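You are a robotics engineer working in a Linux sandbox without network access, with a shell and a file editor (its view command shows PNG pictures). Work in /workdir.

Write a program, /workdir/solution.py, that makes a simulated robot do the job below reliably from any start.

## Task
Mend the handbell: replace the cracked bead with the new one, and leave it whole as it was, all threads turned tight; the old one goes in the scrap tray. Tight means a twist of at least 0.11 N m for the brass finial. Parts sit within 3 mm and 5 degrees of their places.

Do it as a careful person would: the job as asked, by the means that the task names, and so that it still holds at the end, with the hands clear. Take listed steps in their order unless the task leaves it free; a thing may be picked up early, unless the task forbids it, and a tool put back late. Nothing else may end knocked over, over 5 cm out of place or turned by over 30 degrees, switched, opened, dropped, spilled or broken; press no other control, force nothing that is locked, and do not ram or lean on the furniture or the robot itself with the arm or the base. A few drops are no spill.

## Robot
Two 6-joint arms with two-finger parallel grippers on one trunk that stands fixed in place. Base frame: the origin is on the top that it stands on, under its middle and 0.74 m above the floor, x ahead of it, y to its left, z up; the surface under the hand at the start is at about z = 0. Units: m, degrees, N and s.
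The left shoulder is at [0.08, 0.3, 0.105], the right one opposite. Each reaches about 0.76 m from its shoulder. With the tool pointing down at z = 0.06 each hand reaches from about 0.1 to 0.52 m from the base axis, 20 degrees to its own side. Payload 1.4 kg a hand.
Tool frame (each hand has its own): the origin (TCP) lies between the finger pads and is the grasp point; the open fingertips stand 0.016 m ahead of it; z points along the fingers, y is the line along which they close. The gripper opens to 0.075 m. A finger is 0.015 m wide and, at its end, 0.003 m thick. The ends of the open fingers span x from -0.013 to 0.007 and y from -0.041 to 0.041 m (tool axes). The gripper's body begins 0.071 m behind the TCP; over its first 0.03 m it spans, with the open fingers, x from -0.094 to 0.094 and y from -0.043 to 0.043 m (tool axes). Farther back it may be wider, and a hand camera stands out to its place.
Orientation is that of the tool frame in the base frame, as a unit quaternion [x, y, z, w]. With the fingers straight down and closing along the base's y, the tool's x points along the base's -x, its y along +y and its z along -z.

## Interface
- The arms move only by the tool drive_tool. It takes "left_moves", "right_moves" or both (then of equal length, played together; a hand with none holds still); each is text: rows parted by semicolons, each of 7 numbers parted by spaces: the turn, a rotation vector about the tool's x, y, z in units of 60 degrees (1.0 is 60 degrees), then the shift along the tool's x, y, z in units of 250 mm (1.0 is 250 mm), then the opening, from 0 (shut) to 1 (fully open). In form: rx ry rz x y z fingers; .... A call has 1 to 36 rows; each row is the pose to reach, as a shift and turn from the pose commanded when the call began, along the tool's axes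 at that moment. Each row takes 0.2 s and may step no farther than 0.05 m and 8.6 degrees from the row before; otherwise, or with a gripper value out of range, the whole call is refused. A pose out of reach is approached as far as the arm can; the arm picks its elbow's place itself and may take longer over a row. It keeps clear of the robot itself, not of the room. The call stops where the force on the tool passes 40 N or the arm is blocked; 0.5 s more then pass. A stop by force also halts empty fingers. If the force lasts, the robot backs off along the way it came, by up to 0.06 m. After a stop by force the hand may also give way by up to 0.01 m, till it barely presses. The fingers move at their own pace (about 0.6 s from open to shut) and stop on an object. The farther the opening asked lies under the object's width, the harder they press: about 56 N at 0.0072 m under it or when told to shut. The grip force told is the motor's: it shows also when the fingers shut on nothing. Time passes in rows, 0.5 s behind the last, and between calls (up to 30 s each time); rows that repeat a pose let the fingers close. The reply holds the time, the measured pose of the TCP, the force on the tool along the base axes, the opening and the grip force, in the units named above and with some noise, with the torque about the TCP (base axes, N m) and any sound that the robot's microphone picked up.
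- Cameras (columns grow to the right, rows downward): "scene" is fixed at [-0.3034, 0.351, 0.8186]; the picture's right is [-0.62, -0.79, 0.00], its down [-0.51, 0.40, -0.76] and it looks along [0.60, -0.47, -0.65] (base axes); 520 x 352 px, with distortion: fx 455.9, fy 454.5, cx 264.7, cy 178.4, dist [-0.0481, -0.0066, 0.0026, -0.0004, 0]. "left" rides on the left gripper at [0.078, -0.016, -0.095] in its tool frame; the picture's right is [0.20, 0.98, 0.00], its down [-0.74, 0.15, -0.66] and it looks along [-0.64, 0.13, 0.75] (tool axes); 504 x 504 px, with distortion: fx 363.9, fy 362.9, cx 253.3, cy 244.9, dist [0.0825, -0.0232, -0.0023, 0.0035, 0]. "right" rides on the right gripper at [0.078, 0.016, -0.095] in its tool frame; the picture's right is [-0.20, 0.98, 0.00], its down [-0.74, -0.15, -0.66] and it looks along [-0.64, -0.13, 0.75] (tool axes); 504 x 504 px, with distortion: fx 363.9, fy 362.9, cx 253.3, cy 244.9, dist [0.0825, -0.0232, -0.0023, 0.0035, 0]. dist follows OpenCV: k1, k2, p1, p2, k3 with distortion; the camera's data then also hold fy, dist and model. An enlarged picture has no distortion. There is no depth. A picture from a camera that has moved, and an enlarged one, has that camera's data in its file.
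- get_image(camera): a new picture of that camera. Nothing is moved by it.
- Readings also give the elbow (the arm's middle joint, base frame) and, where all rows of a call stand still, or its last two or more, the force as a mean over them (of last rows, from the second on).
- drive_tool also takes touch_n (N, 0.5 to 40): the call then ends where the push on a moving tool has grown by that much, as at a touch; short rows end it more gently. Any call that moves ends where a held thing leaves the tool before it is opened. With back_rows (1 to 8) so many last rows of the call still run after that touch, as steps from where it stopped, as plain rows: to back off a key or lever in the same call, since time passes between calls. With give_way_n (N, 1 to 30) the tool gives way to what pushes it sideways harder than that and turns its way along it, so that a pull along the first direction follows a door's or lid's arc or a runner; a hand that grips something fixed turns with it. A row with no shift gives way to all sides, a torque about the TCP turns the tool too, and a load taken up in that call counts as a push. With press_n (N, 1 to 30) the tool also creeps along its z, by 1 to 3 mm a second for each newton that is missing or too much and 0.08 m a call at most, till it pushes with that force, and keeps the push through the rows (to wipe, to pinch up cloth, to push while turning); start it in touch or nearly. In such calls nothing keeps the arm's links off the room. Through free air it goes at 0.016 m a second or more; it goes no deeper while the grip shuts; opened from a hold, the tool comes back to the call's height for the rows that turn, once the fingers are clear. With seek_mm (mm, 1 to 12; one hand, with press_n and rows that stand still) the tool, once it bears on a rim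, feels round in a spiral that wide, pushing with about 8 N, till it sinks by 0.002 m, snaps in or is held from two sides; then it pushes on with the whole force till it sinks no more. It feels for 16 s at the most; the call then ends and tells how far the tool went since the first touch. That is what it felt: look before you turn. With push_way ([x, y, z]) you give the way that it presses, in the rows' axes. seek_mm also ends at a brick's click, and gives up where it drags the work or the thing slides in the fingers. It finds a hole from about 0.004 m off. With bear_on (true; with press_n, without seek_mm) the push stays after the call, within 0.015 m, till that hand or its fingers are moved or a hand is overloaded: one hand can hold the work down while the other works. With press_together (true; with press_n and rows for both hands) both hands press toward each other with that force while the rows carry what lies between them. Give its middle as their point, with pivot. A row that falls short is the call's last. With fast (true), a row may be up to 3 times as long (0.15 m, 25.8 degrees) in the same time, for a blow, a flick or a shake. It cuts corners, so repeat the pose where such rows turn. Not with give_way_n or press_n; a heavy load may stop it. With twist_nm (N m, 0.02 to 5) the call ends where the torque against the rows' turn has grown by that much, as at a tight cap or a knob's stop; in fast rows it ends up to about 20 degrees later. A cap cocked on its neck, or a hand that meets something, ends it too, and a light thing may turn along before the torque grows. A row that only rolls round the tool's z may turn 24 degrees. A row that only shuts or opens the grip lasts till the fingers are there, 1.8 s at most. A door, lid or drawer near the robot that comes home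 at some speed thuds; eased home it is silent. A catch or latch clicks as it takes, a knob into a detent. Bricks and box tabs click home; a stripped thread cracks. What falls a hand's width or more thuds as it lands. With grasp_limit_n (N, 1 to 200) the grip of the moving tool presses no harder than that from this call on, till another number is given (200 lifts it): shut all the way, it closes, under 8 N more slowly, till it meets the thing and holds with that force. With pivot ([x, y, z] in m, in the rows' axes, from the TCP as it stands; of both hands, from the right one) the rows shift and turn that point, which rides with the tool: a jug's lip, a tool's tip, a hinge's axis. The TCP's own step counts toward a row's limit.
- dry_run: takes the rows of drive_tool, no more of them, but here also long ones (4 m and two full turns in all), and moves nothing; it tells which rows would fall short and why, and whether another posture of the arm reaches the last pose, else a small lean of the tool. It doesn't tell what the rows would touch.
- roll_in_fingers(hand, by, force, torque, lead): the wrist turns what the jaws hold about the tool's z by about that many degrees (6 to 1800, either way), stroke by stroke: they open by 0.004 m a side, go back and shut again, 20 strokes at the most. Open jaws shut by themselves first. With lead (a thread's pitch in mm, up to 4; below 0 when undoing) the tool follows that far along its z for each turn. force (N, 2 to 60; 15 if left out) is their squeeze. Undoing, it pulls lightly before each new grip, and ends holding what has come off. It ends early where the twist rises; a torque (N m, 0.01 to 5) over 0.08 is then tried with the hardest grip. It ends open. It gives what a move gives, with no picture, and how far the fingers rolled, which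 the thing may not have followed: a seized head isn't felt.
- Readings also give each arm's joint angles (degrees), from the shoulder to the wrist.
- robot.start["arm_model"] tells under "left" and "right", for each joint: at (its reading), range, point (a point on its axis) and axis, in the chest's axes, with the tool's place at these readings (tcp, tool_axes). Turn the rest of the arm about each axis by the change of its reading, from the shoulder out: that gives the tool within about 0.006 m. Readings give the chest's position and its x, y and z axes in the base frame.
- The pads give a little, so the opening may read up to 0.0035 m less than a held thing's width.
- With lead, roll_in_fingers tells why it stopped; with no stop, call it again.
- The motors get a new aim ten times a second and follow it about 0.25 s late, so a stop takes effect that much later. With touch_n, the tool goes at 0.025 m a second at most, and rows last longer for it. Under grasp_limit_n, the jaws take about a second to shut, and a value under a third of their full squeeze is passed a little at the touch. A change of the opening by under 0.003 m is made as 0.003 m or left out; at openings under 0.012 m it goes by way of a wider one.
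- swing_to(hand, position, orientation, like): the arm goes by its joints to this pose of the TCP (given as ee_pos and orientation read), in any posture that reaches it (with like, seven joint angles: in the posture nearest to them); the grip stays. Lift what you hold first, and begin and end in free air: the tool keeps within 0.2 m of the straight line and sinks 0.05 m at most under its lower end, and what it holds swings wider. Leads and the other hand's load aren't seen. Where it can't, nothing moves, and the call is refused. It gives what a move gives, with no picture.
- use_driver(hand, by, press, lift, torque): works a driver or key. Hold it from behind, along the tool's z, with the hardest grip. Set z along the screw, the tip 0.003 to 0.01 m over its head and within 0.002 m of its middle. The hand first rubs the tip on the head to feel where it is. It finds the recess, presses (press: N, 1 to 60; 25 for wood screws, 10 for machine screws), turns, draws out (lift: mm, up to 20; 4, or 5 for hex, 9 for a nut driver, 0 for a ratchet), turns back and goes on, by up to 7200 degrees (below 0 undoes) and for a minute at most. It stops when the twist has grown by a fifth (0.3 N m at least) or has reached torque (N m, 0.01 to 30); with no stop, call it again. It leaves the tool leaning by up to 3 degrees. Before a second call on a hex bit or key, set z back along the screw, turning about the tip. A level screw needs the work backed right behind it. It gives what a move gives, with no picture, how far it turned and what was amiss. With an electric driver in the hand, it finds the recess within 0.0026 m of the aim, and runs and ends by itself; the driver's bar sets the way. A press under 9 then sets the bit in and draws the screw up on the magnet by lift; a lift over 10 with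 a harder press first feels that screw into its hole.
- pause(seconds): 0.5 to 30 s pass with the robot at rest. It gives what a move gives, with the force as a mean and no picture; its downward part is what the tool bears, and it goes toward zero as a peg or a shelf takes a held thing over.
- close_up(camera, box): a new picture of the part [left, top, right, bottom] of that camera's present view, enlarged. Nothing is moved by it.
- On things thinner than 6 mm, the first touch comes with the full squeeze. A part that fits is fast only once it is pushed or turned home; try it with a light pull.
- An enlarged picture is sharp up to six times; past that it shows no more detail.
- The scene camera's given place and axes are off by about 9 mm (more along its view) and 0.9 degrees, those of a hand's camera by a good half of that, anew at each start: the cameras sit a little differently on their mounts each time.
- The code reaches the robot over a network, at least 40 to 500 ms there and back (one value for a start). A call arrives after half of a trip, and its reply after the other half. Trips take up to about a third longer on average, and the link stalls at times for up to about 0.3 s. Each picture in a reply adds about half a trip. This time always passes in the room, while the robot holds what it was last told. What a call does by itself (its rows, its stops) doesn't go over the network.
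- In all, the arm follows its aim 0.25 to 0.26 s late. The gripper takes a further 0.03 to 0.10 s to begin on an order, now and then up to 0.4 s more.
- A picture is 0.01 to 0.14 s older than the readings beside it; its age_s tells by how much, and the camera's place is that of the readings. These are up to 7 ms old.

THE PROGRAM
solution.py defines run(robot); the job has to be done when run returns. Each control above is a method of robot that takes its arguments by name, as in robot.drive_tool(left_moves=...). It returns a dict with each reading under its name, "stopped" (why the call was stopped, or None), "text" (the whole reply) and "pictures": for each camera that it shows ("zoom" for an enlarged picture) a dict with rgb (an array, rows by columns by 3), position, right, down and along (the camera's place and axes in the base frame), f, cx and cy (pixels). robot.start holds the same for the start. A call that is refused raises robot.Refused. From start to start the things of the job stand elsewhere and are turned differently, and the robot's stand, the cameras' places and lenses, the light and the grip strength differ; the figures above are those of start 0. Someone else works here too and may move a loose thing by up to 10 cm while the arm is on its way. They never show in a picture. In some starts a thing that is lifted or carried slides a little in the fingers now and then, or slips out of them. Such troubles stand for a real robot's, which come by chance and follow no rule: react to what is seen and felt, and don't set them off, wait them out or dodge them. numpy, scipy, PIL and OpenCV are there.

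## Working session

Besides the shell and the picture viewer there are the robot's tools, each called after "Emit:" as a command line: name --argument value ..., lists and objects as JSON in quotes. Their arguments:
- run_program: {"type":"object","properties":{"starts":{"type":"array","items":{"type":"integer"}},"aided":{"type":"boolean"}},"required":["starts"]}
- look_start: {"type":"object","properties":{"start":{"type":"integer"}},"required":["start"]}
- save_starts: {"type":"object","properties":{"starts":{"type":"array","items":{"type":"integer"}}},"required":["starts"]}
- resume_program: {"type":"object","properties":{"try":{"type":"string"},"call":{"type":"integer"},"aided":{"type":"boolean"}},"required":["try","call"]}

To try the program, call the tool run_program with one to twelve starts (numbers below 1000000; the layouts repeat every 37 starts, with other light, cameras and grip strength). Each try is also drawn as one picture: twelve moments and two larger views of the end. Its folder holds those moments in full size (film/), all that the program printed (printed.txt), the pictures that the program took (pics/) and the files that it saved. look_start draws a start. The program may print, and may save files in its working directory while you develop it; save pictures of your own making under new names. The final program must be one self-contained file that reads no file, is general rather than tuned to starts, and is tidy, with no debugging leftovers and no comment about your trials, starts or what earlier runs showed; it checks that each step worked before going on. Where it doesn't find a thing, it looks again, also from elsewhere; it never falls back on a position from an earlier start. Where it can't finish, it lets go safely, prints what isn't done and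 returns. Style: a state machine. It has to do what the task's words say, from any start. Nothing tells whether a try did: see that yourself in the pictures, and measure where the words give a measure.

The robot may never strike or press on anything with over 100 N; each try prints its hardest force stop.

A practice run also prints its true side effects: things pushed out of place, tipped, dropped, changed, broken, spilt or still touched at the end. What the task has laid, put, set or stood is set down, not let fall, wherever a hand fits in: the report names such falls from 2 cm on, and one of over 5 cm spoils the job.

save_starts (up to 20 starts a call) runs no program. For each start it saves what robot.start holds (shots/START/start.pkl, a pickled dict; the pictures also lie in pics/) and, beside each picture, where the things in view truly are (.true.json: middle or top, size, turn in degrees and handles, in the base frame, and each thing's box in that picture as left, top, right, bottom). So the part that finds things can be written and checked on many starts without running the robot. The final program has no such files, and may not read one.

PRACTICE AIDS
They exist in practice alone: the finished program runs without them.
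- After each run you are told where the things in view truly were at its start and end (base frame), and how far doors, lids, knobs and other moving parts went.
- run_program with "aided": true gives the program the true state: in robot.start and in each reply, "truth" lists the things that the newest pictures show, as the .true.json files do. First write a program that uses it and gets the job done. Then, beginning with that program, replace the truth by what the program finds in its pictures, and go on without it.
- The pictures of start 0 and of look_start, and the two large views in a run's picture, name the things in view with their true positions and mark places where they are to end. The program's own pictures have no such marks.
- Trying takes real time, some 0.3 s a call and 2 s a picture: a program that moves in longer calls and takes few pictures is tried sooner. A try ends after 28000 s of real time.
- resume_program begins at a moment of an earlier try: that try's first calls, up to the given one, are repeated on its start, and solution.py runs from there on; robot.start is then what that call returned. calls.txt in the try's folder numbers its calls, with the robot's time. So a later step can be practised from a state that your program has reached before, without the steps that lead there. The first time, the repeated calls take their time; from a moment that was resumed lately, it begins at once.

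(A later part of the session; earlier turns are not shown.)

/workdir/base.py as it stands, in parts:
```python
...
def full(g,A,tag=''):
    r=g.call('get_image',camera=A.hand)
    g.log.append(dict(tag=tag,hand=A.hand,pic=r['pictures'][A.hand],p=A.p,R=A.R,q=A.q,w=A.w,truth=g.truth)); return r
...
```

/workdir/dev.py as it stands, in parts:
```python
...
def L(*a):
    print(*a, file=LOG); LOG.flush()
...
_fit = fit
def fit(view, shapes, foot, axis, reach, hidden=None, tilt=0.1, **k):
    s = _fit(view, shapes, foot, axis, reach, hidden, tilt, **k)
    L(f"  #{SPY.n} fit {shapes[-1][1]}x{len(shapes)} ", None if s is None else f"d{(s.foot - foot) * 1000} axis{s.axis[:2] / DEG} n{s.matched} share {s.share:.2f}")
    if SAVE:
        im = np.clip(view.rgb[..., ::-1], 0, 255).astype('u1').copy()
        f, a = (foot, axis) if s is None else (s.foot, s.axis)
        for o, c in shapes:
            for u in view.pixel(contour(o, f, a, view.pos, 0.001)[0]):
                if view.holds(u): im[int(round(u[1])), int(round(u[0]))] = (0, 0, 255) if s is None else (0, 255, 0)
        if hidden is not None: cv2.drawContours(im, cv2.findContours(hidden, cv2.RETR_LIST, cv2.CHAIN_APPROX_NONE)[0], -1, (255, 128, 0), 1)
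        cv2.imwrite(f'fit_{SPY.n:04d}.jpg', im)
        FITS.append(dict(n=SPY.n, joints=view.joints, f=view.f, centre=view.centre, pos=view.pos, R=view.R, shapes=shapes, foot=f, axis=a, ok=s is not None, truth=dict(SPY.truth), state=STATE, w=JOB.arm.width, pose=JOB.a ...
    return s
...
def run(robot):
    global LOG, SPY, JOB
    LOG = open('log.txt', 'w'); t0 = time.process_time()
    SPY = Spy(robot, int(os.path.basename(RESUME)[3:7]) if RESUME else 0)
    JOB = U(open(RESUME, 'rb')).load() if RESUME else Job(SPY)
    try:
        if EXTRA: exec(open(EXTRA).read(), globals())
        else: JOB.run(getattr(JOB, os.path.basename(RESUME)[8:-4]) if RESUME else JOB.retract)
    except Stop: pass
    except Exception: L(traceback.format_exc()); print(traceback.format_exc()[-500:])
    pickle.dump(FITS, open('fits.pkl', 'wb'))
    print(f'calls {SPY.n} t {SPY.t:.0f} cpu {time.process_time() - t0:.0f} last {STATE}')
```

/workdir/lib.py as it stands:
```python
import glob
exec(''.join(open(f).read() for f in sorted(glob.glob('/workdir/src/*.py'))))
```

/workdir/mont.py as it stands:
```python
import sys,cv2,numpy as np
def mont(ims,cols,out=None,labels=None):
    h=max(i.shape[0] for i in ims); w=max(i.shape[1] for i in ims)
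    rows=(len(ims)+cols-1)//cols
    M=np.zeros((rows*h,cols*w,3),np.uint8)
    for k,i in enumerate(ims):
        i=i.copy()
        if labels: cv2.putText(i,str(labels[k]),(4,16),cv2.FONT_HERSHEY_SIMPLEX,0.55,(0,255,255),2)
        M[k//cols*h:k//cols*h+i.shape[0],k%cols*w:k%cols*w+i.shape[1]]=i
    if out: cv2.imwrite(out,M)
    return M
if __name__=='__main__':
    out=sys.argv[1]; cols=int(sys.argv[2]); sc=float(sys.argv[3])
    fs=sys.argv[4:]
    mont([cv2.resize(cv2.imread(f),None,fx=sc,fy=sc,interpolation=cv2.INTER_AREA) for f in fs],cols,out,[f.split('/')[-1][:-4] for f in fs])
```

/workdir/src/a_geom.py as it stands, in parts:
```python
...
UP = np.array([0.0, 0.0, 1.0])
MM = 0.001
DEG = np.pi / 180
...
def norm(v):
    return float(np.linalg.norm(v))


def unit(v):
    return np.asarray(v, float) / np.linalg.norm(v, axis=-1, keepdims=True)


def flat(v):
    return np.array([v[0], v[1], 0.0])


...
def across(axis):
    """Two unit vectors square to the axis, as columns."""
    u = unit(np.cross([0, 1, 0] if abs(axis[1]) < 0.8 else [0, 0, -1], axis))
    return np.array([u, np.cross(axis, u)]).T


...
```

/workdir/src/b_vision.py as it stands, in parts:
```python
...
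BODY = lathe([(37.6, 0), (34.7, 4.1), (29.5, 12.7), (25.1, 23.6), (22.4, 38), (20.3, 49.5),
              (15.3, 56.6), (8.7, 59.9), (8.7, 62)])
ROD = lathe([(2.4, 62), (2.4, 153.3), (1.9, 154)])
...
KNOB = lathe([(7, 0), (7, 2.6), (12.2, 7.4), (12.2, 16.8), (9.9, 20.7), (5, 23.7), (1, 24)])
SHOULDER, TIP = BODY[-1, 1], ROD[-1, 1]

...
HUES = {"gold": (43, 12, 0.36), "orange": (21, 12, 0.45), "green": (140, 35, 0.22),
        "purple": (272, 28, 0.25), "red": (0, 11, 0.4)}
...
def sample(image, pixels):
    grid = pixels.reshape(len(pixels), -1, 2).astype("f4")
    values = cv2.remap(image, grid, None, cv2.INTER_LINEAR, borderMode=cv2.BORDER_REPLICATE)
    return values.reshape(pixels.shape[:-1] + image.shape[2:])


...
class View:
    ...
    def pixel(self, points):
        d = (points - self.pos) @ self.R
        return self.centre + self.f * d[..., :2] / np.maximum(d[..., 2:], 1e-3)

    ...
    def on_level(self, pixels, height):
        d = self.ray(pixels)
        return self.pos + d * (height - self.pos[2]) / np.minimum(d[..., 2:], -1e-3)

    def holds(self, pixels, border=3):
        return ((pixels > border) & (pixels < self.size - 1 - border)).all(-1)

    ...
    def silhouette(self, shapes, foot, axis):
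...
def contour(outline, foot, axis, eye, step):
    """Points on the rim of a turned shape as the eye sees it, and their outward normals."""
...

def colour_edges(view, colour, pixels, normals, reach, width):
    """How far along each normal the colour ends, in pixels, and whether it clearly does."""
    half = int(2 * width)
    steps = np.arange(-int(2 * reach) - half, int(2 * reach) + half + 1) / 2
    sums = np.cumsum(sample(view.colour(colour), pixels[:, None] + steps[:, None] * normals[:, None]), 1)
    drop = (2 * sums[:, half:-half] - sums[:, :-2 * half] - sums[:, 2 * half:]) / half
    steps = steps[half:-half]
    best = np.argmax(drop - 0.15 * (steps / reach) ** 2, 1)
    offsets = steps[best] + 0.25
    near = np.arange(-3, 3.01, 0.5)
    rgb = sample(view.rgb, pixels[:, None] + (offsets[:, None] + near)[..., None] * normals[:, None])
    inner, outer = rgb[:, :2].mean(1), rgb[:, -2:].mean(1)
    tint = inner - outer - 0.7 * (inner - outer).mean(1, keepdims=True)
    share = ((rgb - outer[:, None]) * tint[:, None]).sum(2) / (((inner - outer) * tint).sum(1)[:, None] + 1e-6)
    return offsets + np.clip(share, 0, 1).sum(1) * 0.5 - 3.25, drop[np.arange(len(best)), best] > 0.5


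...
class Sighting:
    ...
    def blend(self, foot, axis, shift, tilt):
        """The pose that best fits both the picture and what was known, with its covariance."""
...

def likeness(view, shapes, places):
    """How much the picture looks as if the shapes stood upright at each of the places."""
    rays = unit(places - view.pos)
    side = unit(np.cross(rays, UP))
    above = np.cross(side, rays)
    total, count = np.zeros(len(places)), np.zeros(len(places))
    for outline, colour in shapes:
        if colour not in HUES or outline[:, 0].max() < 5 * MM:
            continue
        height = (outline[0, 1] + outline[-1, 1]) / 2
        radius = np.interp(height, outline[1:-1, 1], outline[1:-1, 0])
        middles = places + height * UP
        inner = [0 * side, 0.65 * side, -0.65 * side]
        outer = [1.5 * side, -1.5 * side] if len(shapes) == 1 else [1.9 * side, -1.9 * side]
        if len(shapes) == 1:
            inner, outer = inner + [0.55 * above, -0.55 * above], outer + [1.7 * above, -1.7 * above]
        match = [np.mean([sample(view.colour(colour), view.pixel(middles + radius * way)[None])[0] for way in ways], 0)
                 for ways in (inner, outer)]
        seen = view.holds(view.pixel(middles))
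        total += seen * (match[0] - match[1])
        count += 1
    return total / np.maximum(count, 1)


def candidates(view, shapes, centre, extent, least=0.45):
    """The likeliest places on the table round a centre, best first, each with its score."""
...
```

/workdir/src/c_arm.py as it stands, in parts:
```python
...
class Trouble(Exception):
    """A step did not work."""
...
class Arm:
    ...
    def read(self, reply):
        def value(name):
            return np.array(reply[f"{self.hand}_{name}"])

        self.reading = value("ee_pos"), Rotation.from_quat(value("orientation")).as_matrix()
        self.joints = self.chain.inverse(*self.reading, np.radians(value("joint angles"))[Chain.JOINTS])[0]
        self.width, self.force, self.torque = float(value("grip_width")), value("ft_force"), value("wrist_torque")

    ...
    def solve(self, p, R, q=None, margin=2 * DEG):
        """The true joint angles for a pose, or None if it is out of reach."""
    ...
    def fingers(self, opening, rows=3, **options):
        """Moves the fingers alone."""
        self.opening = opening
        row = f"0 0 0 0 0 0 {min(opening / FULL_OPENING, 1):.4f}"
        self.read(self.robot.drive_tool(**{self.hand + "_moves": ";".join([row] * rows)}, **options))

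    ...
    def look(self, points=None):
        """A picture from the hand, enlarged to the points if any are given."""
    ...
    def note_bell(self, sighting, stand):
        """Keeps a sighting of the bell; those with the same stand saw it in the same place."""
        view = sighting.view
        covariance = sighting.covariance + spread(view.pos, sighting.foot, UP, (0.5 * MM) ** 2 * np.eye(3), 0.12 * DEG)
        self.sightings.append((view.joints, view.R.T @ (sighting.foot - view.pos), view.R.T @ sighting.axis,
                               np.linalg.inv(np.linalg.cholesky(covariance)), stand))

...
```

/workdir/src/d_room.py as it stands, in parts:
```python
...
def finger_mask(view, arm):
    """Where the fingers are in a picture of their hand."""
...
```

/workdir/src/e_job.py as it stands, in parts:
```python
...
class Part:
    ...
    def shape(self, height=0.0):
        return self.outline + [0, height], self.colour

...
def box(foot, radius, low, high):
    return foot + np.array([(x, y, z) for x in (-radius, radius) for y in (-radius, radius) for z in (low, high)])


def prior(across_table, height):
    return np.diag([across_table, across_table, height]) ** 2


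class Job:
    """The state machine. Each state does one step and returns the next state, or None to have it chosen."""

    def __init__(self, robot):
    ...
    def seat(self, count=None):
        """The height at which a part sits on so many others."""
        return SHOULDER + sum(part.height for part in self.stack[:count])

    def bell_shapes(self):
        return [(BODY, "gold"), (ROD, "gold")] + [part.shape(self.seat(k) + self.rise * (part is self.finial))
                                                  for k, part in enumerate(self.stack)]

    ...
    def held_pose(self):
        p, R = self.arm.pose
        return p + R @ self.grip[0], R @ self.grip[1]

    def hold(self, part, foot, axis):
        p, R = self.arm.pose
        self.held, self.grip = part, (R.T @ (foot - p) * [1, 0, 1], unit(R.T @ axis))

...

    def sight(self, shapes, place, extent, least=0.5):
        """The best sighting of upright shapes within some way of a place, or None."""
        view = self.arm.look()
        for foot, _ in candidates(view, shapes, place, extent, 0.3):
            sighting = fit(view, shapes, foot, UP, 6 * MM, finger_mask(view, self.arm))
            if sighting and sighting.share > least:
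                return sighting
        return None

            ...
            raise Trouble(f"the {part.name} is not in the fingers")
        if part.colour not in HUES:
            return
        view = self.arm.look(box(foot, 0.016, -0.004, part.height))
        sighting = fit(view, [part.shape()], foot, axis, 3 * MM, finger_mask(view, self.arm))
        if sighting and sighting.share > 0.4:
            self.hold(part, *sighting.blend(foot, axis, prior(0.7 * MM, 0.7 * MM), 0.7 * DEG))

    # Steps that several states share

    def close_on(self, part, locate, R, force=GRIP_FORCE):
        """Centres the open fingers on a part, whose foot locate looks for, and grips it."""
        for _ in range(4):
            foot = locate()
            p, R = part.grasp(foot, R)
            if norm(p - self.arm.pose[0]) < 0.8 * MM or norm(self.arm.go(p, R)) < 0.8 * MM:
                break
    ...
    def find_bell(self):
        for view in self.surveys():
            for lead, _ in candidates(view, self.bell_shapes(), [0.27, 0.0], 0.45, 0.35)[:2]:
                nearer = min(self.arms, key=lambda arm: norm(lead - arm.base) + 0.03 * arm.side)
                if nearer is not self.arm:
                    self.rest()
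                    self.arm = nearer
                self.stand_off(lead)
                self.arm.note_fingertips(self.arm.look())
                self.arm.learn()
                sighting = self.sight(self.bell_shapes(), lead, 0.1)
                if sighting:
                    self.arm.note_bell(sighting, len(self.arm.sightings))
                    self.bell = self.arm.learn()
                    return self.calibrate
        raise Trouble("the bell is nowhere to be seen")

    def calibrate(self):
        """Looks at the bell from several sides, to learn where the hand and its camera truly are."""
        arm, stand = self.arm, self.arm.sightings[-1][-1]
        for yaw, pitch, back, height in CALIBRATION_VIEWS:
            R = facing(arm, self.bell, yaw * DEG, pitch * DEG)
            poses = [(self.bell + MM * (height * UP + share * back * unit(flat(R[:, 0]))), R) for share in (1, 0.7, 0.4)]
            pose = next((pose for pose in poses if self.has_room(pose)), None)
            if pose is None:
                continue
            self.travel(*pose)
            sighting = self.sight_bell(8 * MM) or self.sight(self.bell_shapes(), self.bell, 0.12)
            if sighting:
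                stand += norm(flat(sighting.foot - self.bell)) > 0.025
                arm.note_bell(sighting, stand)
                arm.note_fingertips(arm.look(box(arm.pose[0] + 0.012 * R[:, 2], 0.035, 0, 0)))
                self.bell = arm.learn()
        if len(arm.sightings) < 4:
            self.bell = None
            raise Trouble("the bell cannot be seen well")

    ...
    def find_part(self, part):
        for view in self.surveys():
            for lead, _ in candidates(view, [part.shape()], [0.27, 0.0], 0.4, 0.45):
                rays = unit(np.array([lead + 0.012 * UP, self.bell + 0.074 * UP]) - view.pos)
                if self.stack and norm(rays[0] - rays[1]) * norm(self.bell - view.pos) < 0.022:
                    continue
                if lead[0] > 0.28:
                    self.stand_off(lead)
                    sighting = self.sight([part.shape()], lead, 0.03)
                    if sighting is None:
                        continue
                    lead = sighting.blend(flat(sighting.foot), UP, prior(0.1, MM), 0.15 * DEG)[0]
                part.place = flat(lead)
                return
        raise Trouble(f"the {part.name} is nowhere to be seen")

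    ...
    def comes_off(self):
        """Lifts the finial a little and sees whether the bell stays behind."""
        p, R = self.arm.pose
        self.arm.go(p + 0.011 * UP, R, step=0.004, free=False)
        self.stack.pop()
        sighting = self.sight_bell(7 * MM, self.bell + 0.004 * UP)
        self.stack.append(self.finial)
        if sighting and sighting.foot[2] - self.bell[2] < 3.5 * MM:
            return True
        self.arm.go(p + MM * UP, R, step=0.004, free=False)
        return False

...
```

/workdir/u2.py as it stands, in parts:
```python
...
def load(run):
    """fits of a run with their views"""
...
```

```bash
cd /workdir && ls runs/024_start3/ | grep fit_02 | tr '\n' ' '; python mont.py v/m.jpg 4 0.7 runs/024_start3/fit_0{212,217,221,245,257,281,284,291}.jpg 2>&1 | tail -1; awk '/== .* take_off/{f=1} f' runs/024_start3/log.txt | grep -E "fit|==" | cut -c1-100 | sed -n 8,60p
```

```text
fit_0208.jpg fit_0210.jpg fit_0212.jpg fit_0217.jpg fit_0221.jpg fit_0224.jpg fit_0226.jpg fit_0228.jpg fit_0231.jpg fit_0236.jpg fit_0240.jpg fit_0243.jpg fit_0245.jpg fit_0256.jpg fit_0258.jpg fit_0260.jpg fit_0262.jpg fit_0264.jpg fit_0267.jpg fit_0275.jpg fit_0281.jpg fit_0284.jpg fit_0288.jpg fit_0291.jpg fit_0292.jpg 
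  #208 fit orangex6  d[ 1.9 -1.3  0.8] axis[-0.1 -0.2] n165 share 0.68
  #210 fit orangex6  d[ 0.3  1.2 -1. ] axis[ 0.1 -0. ] n157 share 0.54
  #212 fit orangex1  d[ 5.6  1.5 -4.3] axis[-0.6  0. ] n51 share 0.44
== #213 park t=348 held=orange bead stack=3
  #217 fit orangex1  d[ 3.7  2.3 -3.3] axis[0.1 0.4] n81 share 0.73
  #221 fit orangex1  d[ 1.4 -0.6 -1.1] axis[ 0.9 -0.9] n96 share 0.69
== #221 take_off t=357 held=None stack=3
  #224 fit greenx5  d[ 2.   0.1 -1.3] axis[-0.1 -0. ] n139 share 0.60
  #226 fit greenx5  d[-0.4  0.7 -0.5] axis[-0.5 -0.3] n173 share 0.66
  #228 fit greenx5  d[ 0.9  0.3 -0.2] axis[-0.3 -0.2] n174 share 0.66
  #231 fit greenx1  d[10.6  4.  -8.5] axis[ 1.4 -1.9] n60 share 0.58
== #232 park t=370 held=green bead stack=2
  #236 fit greenx1  d[ 11.5  10.5 -12.8] axis[ 1.3 -0.7] n65 share 0.61
  #240 fit greenx1  d[ 1.5 -2.1  1.2] axis[-1.2  2.7] n117 share 0.81
== #240 take_off t=379 held=None stack=2
  #243 fit silverx4  d[ 3.9  0.9 -2.7] axis[ 0.1 -0.2] n172 share 0.83
  #245 fit silverx4  d[-0.2  0.4 -1.5] axis[1.6 0.6] n212 share 0.81
== #247 park t=390 held=lower silver bead stack=1
== #253 take_off t=399 held=None stack=1
  #256 fit purplex3  d[ 3.9  2.6 -2.1] axis[-0.2 -0.5] n229 share 0.91
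  #258 fit purplex3  d[-0.5 -0.8 -0.7] axis[2.  1.2] n224 share 0.71
  #260 fit purplex3  d[-0.5 -0.2 -0.9] axis[2.5 1.5] n229 share 0.72
  #262 fit purplex3  d[-0.8 -0.7 -1.1] axis[2.5 1.5] n227 share 0.72
  #264 fit purplex3  d[-0.6 -0.3 -1.3] axis[2.3 1.4] n225 share 0.71
  #267 fit purplex1  d[15.1  7.1 -9. ] axis[-0.3 -0.4] n86 share 0.60
== #268 scrap t=415 held=cracked bead stack=0
  #275 fit purplex1  d[ 5.5  3.7 -3.2] axis[-0.4  2.7] n67 share 0.50
== #277 fetch t=426 held=None stack=0
  #281 fit purplex1  d[-1.2  2.2 -0.4] axis[ 0.  -0.4] n135 share 0.80
  #284 fit purplex1  d[ 1.3  1.9 -1.5] axis[-0.1 -0.4] n127 share 0.74
  #288 fit purplex1  d[ 4.3 -0.7 -3.5] axis[-0.4  0.1] n82 share 0.65
== #288 thread t=439 held=new bead stack=0
  #291 fit purplex1  d[ 4.5  0.9 -3.1] axis[-0.2 -0.1] n67 share 0.50
  #292 fit goldx2  d[ 3.4  3.  -3.3] axis[ 0.4 -0.2] n246 share 0.95
== #300 fetch t=458 held=None stack=1
```

View /workdir/runs/024_start3/film.png

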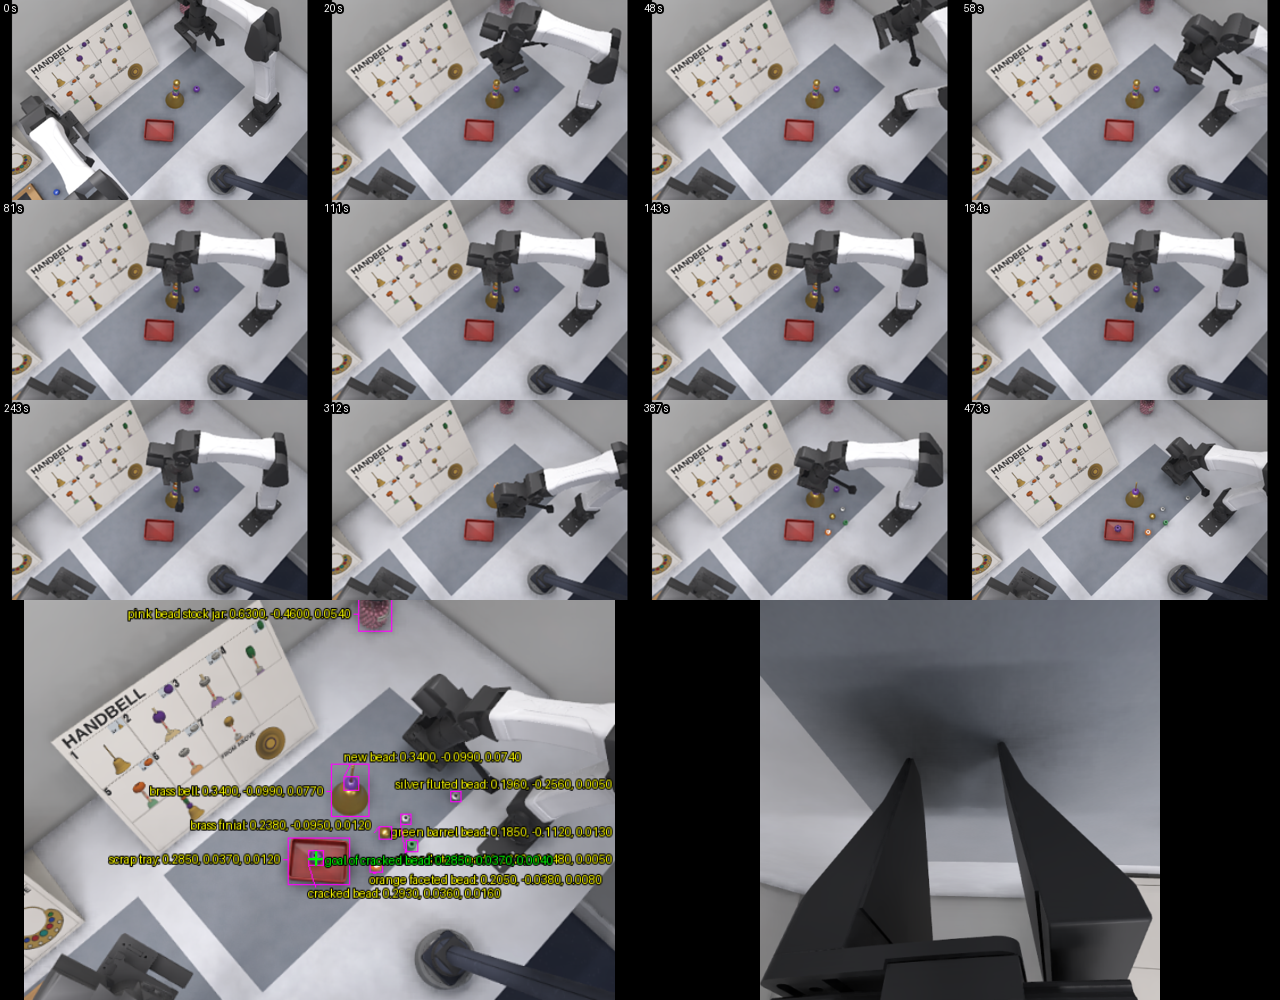

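```bash
cd /workdir && python mont.py v/m.jpg 4 0.75 runs/024_start3/fit_0{212,217,231,236,267,288,291,292,221,240,284,260}.jpg 2>&1 | tail -1
```

```text
(no output)
```

View /workdir/v/m.jpg

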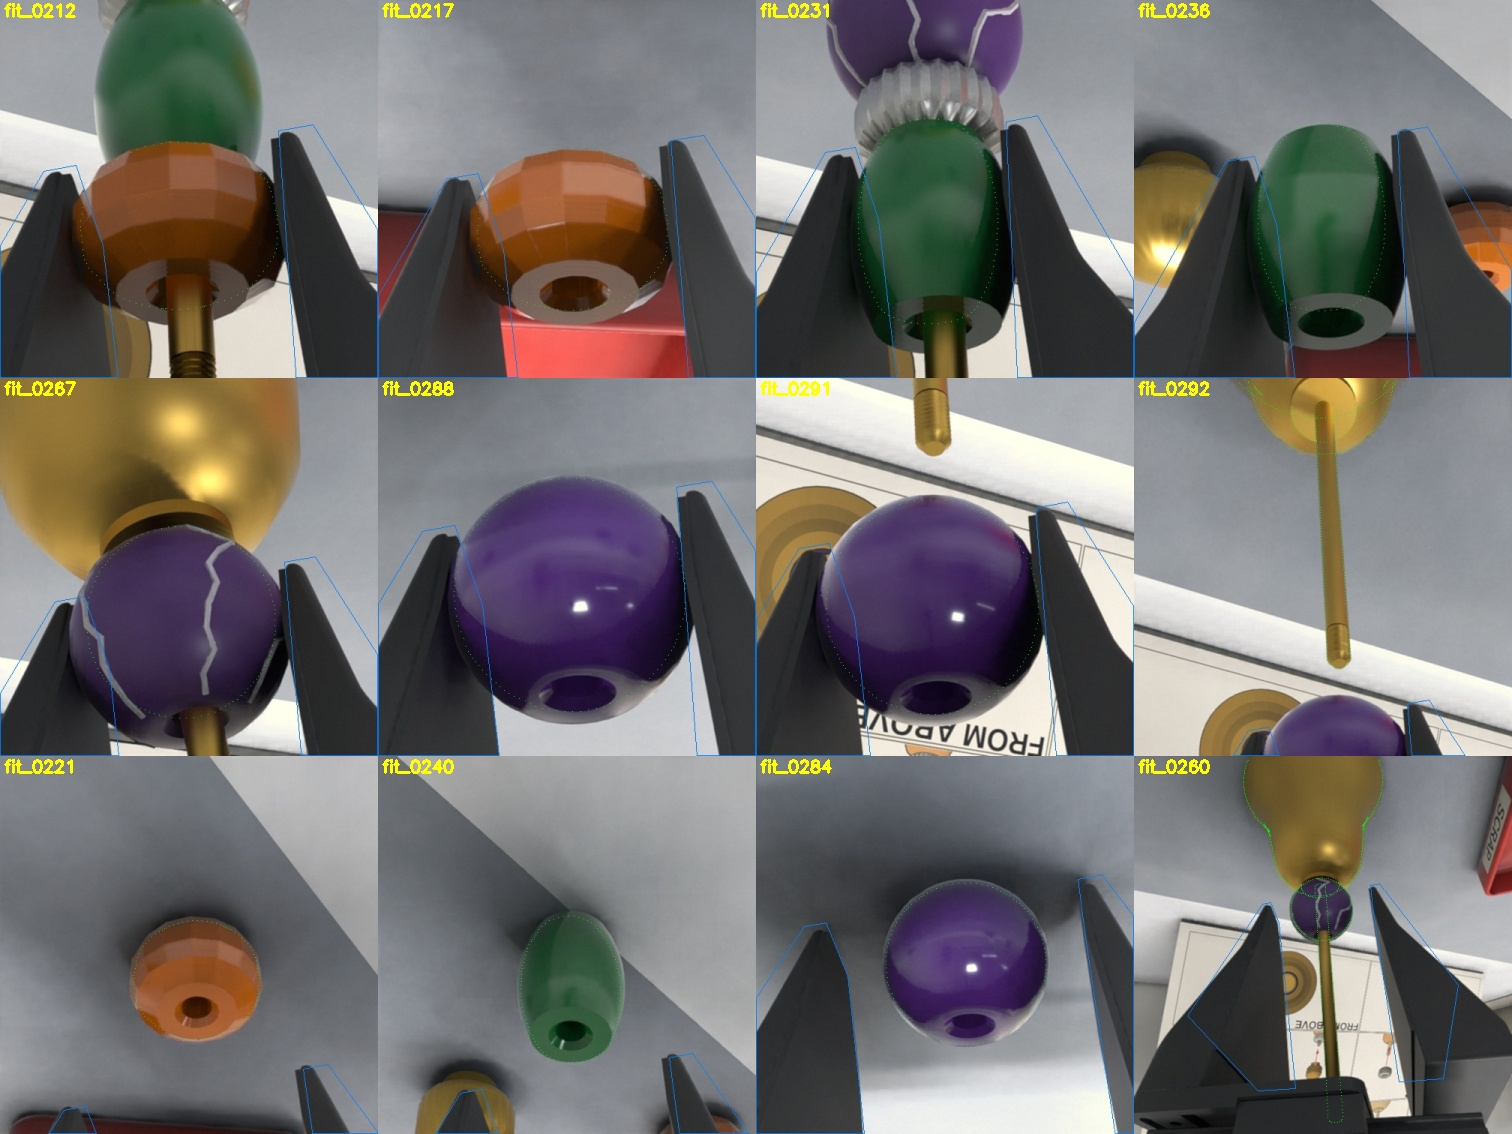

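```bash
cd /workdir && python - <<'E'
s=open('src/b_vision.py').read()
a=s.index('def colour_edges('); b=s.index('def likeness(')
s=s[:a]+'''def hole_rim(outline, foot, axis, eye):
    """Points round the mouth of a bead's hole on the side of the eye, and their outward normals."""
    angles = np.linspace(0, 2 * np.pi, 24, endpoint=False)
    outward = np.c_[np.cos(angles), np.sin(angles)] @ across(axis).T
    middle = foot + outline[-1, 1] / 2 * axis
    return middle + np.sign((eye - middle) @ axis) * (middle - foot) + HOLE * outward, outward


def colour_edges(view, colour, pixels, normals, reach, width):
    """How far along each normal the colour ends, in pixels, and whether it clearly does."""
    half = int(width)
    steps = np.arange(-int(reach) - half, int(reach) + half + 1)
    sums = np.cumsum(sample(view.colour(colour), pixels[:, None] + steps[:, None] * normals[:, None]), 1)
    drop = (2 * sums[:, half:-half] - sums[:, :-2 * half] - sums[:, 2 * half:]) / half
    steps = steps[half:-half]
    best = np.argmax(drop - 0.15 * (steps / reach) ** 2, 1)
    return steps[best] + 0.5, drop[np.arange(len(best)), best] > 0.5


def sharp_edges(view, pixels, normals, reach, width):
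    """How far along each normal lies a sharp edge with calm beyond it, for the best shift of the whole rim."""
    half = int(2 * (reach + 2 * width)) + 14
    steps = np.arange(-half, half + 1) / 2
    lines, aside = pixels[:, None] + steps[:, None] * normals[:, None], normals[:, None, ::-1] * [1.2, -1.2]
    rgb = np.mean([sample(view.rgb, lines + k * aside) for k in (-1, 0, 1)], 0)
    step = np.linalg.norm(rgb[:, 4:] - rgb[:, :-4], axis=2) / (40 + (rgb[:, 4:] + rgb[:, :-4]).mean(2) / 2)
    sums = np.cumsum(step, 1)
    calm = np.maximum(step[:, :-12] - (sums[:, 12:] - sums[:, 4:-8]) / 8, 0)
    strength, steps = calm / (calm + 0.15), steps[2:-14]
    spots = np.arange(len(pixels))
    grid = np.linspace(-reach, reach, 2 * int(2 * reach / width) + 1)
    shifts = np.array([(u, v) for u in grid for v in grid if np.hypot(u, v) <= reach])
    near = cv2.dilate(strength.astype("f4"), np.ones((1, 2 * int(width / 2) + 1), "u1"))
    votes = near[spots, np.round(2 * (shifts @ normals.T - steps[0])).astype(int)].sum(1)
    expected = normals @ shifts[np.argmax(votes * (1 - 0.1 * (shifts ** 2).sum(1) / reach ** 2))]
    best = np.argmax(strength * np.exp(-0.5 * ((steps - expected[:, None]) / width) ** 2), 1)
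    around = np.clip(best[:, None] + np.arange(-3, 4), 0, len(steps) - 1)
    weights = step[spots[:, None], around] ** 2 + 1e-9
    return (weights * steps[around]).sum(1) / weights.sum(1), calm[spots, best] > 0.04


def find_edges(view, shapes, foot, axis, reach, hidden, by_colour):
    """Rim points of the shapes that the picture should show, their normals, their matches and which are clear."""
    covered, rims = view.silhouette(shapes, foot, axis), []
    scale = view.f / norm(foot + shapes[-1][0][-1, 1] / 2 * axis - view.pos)
    for outline, colour in shapes:
        points, outward = contour(outline, foot, axis, view.pos, float(np.clip(4 / scale, 0.7 * MM, 2 * MM)))
        rims.append((points, outward, colour, True))
        if len(shapes) == 1 and outline[-2, 0] > HOLE and not by_colour:
            rims.append((*hole_rim(outline, foot, axis, view.pos), colour, False))
    found = []
    for points, outward, colour, outer in rims:
        pixels = view.pixel(points)
        normals = unit(view.pixel(points + 1e-4 * outward) - pixels)
        seen = view.holds(pixels, 5)
        if seen.any():
            seen &= (sample(hidden, pixels) == 0) & ((sample(covered, pixels + 2 * normals) == 0) | (not outer))
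        if seen.any() and (colour in HUES or len(shapes) == 1):
            found.append([points[seen], pixels[seen], normals[seen], np.full(seen.sum(), outer)])
            if by_colour:
                found[-1] += colour_edges(view, colour, pixels[seen], normals[seen], max(reach * scale, 3), max(4, MM * scale))
    if not found:
        return None
    points, pixels, normals, outer, *matches = (np.concatenate(column) for column in zip(*found))
    offsets, clear = matches or sharp_edges(view, pixels, normals, max(reach * scale, 1.5), max(0.4 * MM * scale, 1.5))
    return points, normals, offsets, clear, outer


def spread(point, foot, shift, tilt):
    """The covariance of the foot and lean of an upright thing that comes of a shift and of a tilt about a point."""
    turns = np.vstack([np.cross(np.eye(3), foot - point).T, np.cross(np.eye(3), UP).T[:2]])
    return tilt ** 2 * turns @ turns.T + np.diag([shift ** 2] * 3 + [0, 0])


class Sighting:
    """The pose of a turned thing as a picture gives it, and the share of its rim that matched."""

    def __init__(self, view, foot, axis, covariance, matched, share):
        self.view, self.foot, self.axis, self.covariance = view, foot, axis, covariance
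        self.matched, self.share = matched, share


def fit(view, shapes, foot, axis, shift, tilt, reach, hidden):
    """Fits the rims of turned shapes to a picture, from a guess within about reach.

    The guess counts for as much as the covariance of its shift and the spread of its tilt say.
    """
    height = np.mean([outline[:, 1].mean() for outline, _ in shapes])
    middle, guess, upright = foot + height * axis, foot + height * axis, axis
    scale = view.f / norm(middle - view.pos)
    fine = max(0.5, 0.2 * MM * scale)
    stiffness = np.diag([0, 0, 0, tilt ** -2, tilt ** -2, (fine / 2) ** -2])
    stiffness[:3, :3] = np.linalg.inv(shift)
    stages = [(reach, False)] if shapes[0][1] not in HUES else [(way, True) for way in np.geomspace(reach, 2.5 * MM, int(reach / 0.002))]
    for reach, by_colour in stages + [(2.5 * MM, False), (MM, False), (0.4 * MM, False)]:
        edges = find_edges(view, shapes, middle - height * axis, axis, reach, hidden, by_colour)
        if edges is None or edges[3].sum() < 8:
            return None
        points, normals, offsets, clear, outer = edges
        lean, arms, pixels = across(axis), points - middle, view.pixel(points)
        moves = [np.broadcast_to(e, arms.shape) for e in np.eye(3)] + [np.cross(np.cross(axis, e), arms) for e in lean.T]
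        J = np.array([((view.pixel(points + 1e-5 * move) - pixels) * normals).sum(1) / 1e-5 for move in moves] + [outer]).T
        drift, change = np.r_[middle - guess, -upright @ lean, 0], np.zeros(6)
        blur = 2.5 * fine if by_colour else fine
        for k in range(7):
            tolerance = max(1.5 * blur, reach * scale * 0.6 ** k)
            weights = clear * 0.1 / blur ** 2 / (1 + ((J @ change - offsets) / tolerance) ** 2) ** 2
            information = J.T @ (weights[:, None] * J) + stiffness
            change = np.linalg.solve(information, J.T @ (weights * offsets) - stiffness @ drift)
        middle, axis = middle + change[:3], unit(axis + lean @ change[3:5])
    to_foot = np.eye(5, 6)
    to_foot[:3, 3:5] = -height * lean
    matched = clear & (np.abs(J @ change - offsets) < 2 * fine)
    return Sighting(view, middle - height * axis, axis, to_foot @ np.linalg.inv(information) @ to_foot.T,
                    int(matched.sum()), float(matched.mean()))


'''+s[b:]
s=s.replace("SHOULDER, TIP = BODY[-1, 1], ROD[-1, 1]","SHOULDER, TIP, HOLE = BODY[-1, 1], ROD[-1, 1], 4.2 * MM")
open('src/b_vision.py','w').write(s)

s=open('src/c_arm.py').read()
s=s.replace("spread(view.pos, sighting.foot, UP, (0.5 * MM) ** 2 * np.eye(3), 0.12 * DEG)","spread(view.pos, sighting.foot, 0.6 * MM, 0.15 * DEG)")
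open('src/c_arm.py','w').write(s)

s=open('src/e_job.py').read()
a=s.index("    def sight(self"); b=s.index("    # Steps that several")
s=s[:a]+'''    def sight(self, shapes, place, extent, trust=ON_TABLE):
        """The best sighting of upright shapes within some way of a place, or None."""
        view = self.arm.look()
        for foot, _ in candidates(view, shapes, place, extent, 0.3):
            sighting = fit(view, shapes, foot, UP, *trust, 6 * MM, finger_mask(view, self.arm))
            if sighting and sighting.share > 0.5:
                return sighting
        return None

    def sight_bell(self, trust=ON_TABLE, reach=4 * MM, lifted=0.0):
        foot = self.bell + lifted * UP
        view = self.arm.look(np.vstack([box(foot, 0.04, 0, 0.02), box(foot, 0.016, TIP, max(self.seat(), TIP) + 0.01)]))
        sighting = fit(view, self.bell_shapes(), foot, UP, *trust, reach, finger_mask(view, self.arm))
        return sighting if sighting and sighting.share > 0.45 and sighting.matched > 30 else None

    def see_bell(self):
        """Brings the bell's place up to date."""
        self.bell = flat(self.bell)
        sighting = self.sight_bell() or self.sight(self.bell_shapes(), self.bell, 0.12)
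        if sighting is None:
            self.bell = None
            raise Trouble("the bell is not where it was")
        self.bell = sighting.foot

    def see_part(self, part, extent=0.05):
        """Brings the place of a part on the table up to date."""
        view = self.arm.look(box(part.place, 0.025, 0, part.height))
        sighting = fit(view, [part.shape()], flat(part.place), UP, *ON_TABLE, 4 * MM, finger_mask(view, self.arm))
        if sighting is None or sighting.share < 0.4:
            sighting = self.sight([part.shape()], part.place, extent)
        if sighting is None:
            part.place = None
            raise Trouble(f"the {part.name} is not where it was")
        part.place = sighting.foot

    def see_held(self):
        """Brings up to date how the held part sits in the fingers."""
        part, (foot, axis) = self.held, self.held_pose()
        if abs(self.arm.width - part.width) > 6 * MM:
            self.held = None
            raise Trouble(f"the {part.name} is not in the fingers")
        view = self.arm.look(box(foot, 0.016, -0.004, part.height))
        sighting = fit(view, [part.shape()], foot, axis, prior(0.7 * MM, 1.5 * MM), 1.5 * DEG, 4 * MM, finger_mask(view, self.arm))
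        if sighting and sighting.share > 0.35:
            self.hold(part, sighting.foot, sighting.axis)

'''+s[b:]
s=s.replace('''def prior(across_table, height):
    return np.diag([across_table, across_table, height]) ** 2
''','''def prior(across_table, height):
    return np.diag([across_table, across_table, height]) ** 2


# How far a guess may be off, as a covariance of its place and a spread of its tilt.
ON_TABLE, ANYHOW = (prior(0.03, 0.7 * MM), 0.15 * DEG), (prior(0.03, 0.03), 5 * DEG)
''')
s=s.replace("sighting = self.sight(self.bell_shapes(), lead, 0.1)","sighting = self.sight(self.bell_shapes(), lead, 0.1, ANYHOW)")
s=s.replace("sighting = self.sight_bell(8 * MM) or self.sight(self.bell_shapes(), self.bell, 0.12)","sighting = self.sight_bell(ANYHOW, 8 * MM) or self.sight(self.bell_shapes(), self.bell, 0.12, ANYHOW)")
s=s.replace("lead = sighting.blend(flat(sighting.foot), UP, prior(0.1, MM), 0.15 * DEG)[0]","lead = sighting.foot")
s=s.replace("sighting = self.sight_bell(7 * MM, self.bell + 0.004 * UP)","sighting = self.sight_bell((prior(2 * MM, 8 * MM), DEG), 6 * MM, 4 * MM)")
open('src/e_job.py','w').write(s)

s=open('dev.py').read()
s=s.replace('''def fit(view, shapes, foot, axis, reach, hidden=None, tilt=0.1, **k):
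    s = _fit(view, shapes, foot, axis, reach, hidden, tilt, **k)''','''def fit(view, shapes, foot, axis, shift, tilt, reach, hidden):
    s = _fit(view, shapes, foot, axis, shift, tilt, reach, hidden)''')
s=s.replace("FITS.append(dict(n=SPY.n,","FITS.append(dict(args=(foot, axis, shift, tilt, reach), mask=cv2.imencode('.png', hidden)[1], hand=JOB.arm.hand, cast=JOB.arm.cast, file=SPY.n, n=SPY.n,")
s=s.replace("        cv2.imwrite(f'fit_{SPY.n:04d}.jpg', im)\n","        cv2.imwrite(f'fit_{SPY.n:04d}.jpg', im); cv2.imwrite(f'raw_{SPY.n:04d}.png', np.clip(view.rgb[..., ::-1] * 0.85, 0, 255).astype('u1'))\n")
s=s.replace("im[int(round(u[1])), int(round(u[0]))] = (0, 0, 255) if s is None else (0, 255, 0)","cv2.circle(im, (int(round(u[0])), int(round(u[1]))), 1, (0, 0, 255) if s is None else (0, 255, 0), -1)")
s=s.replace("    except Exception: L(traceback.format_exc()); print(traceback.format_exc()[-500:])","    except Trouble: L(traceback.format_exc())\n    except Exception: L(traceback.format_exc()); print(traceback.format_exc()[-500:])")
open('dev.py','w').write(s)
E
cat > u3.py <<'E'
from u2 import *
import types,time
for run in sys.argv[1:]:
    ims=[]
    for f in load(run):
        if f['state'] not in ('take_off','park','scrap','fetch','thread'): continue
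        v=f['view']; m=finger_mask(v,types.SimpleNamespace(pose=f['pose'],width=f['w']))
        single=len(f['shapes'])==1; held=single and f['w']<0.03
        foot=f['foot']
        if held:
            p,R=f['pose']; h=f['shapes'][0][0][-1,1]; foot=p+R[:,2]*{15:11,25:7,24:9}[round(h*1000)]*MM-h/2*UP
        else: foot=v.on_level(v.pixel(foot+(0.01 if single else 0.12)*UP),0.01 if single else 0.12)*[1,1,0]
        t=time.time(); s=fit(v,f['shapes'],foot,UP,*((prior(0.7*MM,1.5*MM),1.5*DEG) if held else ON_TABLE),4*MM,m); t=time.time()-t
        s2=fit(v,f['shapes'],s.foot,UP,*ANYHOW,2*MM,m) if s else None
        print(f['n'],f['shapes'][-1][1],len(f['shapes']),'held' if held else '',s and '%s %s %.2f | free %s %s'%(((s.foot-foot)*1000).round(1),(s.axis[:2]/DEG).round(1),s.share,((s2.foot-s.foot)*1000).round(1),(s2.axis[:2]/DEG).round(1)),'%.2f'%t)
        if s and single:
            im=np.clip(v.rgb[...,::-1],0,255).astype('u1').copy()
            P,N,off,cl,outer=find_edges(v,f['shapes'],s.foot,s.axis,0.4*MM,m,False)
            for p,n,o,c in zip(v.pixel(P),N,off,cl):
                cv2.circle(im,tuple(int(round(x)) for x in p),1,(0,255,0),-1)
                if c: cv2.circle(im,tuple(int(round(x)) for x in p+n*o),1,(0,0,255),-1)
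            ims.append(im[60:460,50:450])
    from mont import mont
    mont(ims[:12],4,'v/m.png')
E
python u3.py runs/024_start3
```

```text
183 gold 1 held [ 1.  -1.3  1.8] [-0.2  0.3] 0.76 | free [-1.8 -2.   1.5] [-0.2  0.3] 0.02
187 gold 1  [ 0.3 -0.1  0.2] [0. 0.] 1.00 | free [-0.4 -0.5  0.5] [0.3 0.9] 0.02
190 silver 7  [-0.8 -0.8  0.2] [-0.1 -0.1] 0.83 | free [0.6 0.6 2.2] [-1.3 -0.8] 0.05
192 silver 7  [-0.6 -0.5  0.3] [-0.  -0.1] 0.76 | free [1.2 0.8 1.6] [-1.7 -1. ] 0.05
194 silver 7  [-0.6 -0.6  0.3] [-0.  -0.1] 0.77 | free [1.1 0.8 1.6] [-1.7 -1.1] 0.05
196 silver 7  [-0.3 -0.4  0.2] [-0.  -0.1] 0.76 | free [1.3 0.9 1.3] [-1.6 -1. ] 0.05
208 orange 6  [-0.1 -0.2  0.5] [ 0.  -0.1] 0.82 | free [-0.9 -0.4  3.3] [-0.9 -0.6] 0.05
210 orange 6  [ 0.2 -0.   0.5] [-0. -0.] 0.78 | free [0.9 0.6 1.6] [-1.6 -0.9] 0.05
212 orange 1 held [ 0.8 -0.6  1.5] [0.6 0.2] 0.68 | free [ 6.7  4.  -6.9] [-2.  -0.7] 0.02
217 orange 1 held [ 1.3 -0.6  1.4] [0.3 0.4] 0.72 | free [ 4.2  6.  -6.4] [-2.8 -2.1] 0.02
221 orange 1  [ 1.  -0.6  0.1] [-0.  0.] 0.66 | free [-4.4 -4.8  5.4] [1.1 2.2] 0.02
224 green 5  [ 1.   0.3 -0. ] [-0.1  0. ] 0.81 | free [-2.2 -1.7  3.8] [-0.5  0.1] 0.04
226 green 5  [1.2 0.5 0.3] [ 0. -0.] 0.69 | free [0.1 0.1 1.9] [-1.8 -1.1] 0.05
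228 green 5  [1.3 0.5 0.4] [ 0. -0.] 0.69 | free [0.  0.1 2. ] [-1.8 -1.1] 0.04
231 green 1 held [ 0.4 -0.1  1.7] [-0.2 -0.1] 0.60 | free [ 1.8  1.5 -1.1] [-0.6 -1.4] 0.02
236 green 1 held [ 0.2 -0.3  1.2] [ 0.2 -0.4] 0.64 | free [ 2.4  1.  -2.6] [-2.8 -1.1] 0.02
240 green 1  [-1.9  0.3  0.2] [0. 0.] 0.45 | free [-4.  -5.3  6.9] [-0.5 -0.7] 0.02
243 silver 4  [-2.5  0.8  0. ] [ 0.1 -0.1] 0.51 | free [0.6 0.7 1.5] [-1.3 -1.1] 0.03
245 silver 4  [4.  1.8 0.2] [ 0.1 -0.1] 0.76 | free [-0.   0.1 -1.6] [2.  0.8] 0.03
256 purple 3  [ 0.2 -0.4  0.2] [ 0.1 -0.1] 0.90 | free [-1.4 -0.5  2.1] [-0.  -0.2] 0.03
258 purple 3  [4.5 2.2 0.8] [-0.   0.1] 0.88 | free [-0.4 -0.2  0.8] [-0.3 -0. ] 0.03
260 purple 3  [7.  4.1 0.7] [0. 0.] 0.86 | free [-0.2 -0.1  0.7] [-0.5 -0.2] 0.03
262 purple 3  [7.3 4.7 0.6] [ 0.1 -0.1] 0.86 | free [-0.2 -0.   0.6] [-0.5 -0.4] 0.03
264 purple 3  [7.3 3.9 0.5] [-0.   0.1] 0.88 | free [-0.2 -0.2  0.6] [-0.4 -0. ] 0.03
267 purple 1 held [-0.1 -1.4 -3.7] [ 0.1 -0.3] 0.57 | free [ 5.1  2.4 -4.9] [-0.4  0.4] 0.02
275 purple 1 held [ 0.6 -1.2 -2.9] [-0. -0.] 0.47 | free [-2.8 -3.7  2.7] [-0.5 -0.1] 0.02
281 purple 1  [-0.9 -0.   0.5] [0. 0.] 0.99 | free [-0.7 -0.   0.5] [0.7 0.1] 0.02
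284 purple 1  [-0.6 -0.1 -0. ] [ 0. -0.] 0.93 | free [ 1.6 -0.5 -1.2] [-1.2  2. ] 0.02
288 purple 1 held [-0.7 -0.3  1. ] [ 0.1 -0. ] 0.99 | free [-1.3 -0.1  0.9] [-0.3  0.2] 0.02
291 purple 1 held [-0.  -1.2  0.1] [ 0.4 -0.1] 0.73 | free [ 2.5  1.  -0.2] [-1.9 -0.9] 0.02
292 gold 2  [1.  0.2 0.2] [ 0.1 -0.2] 0.91 | free [-0.9 -0.3  3.6] [-1.5 -1.1] 0.03
```

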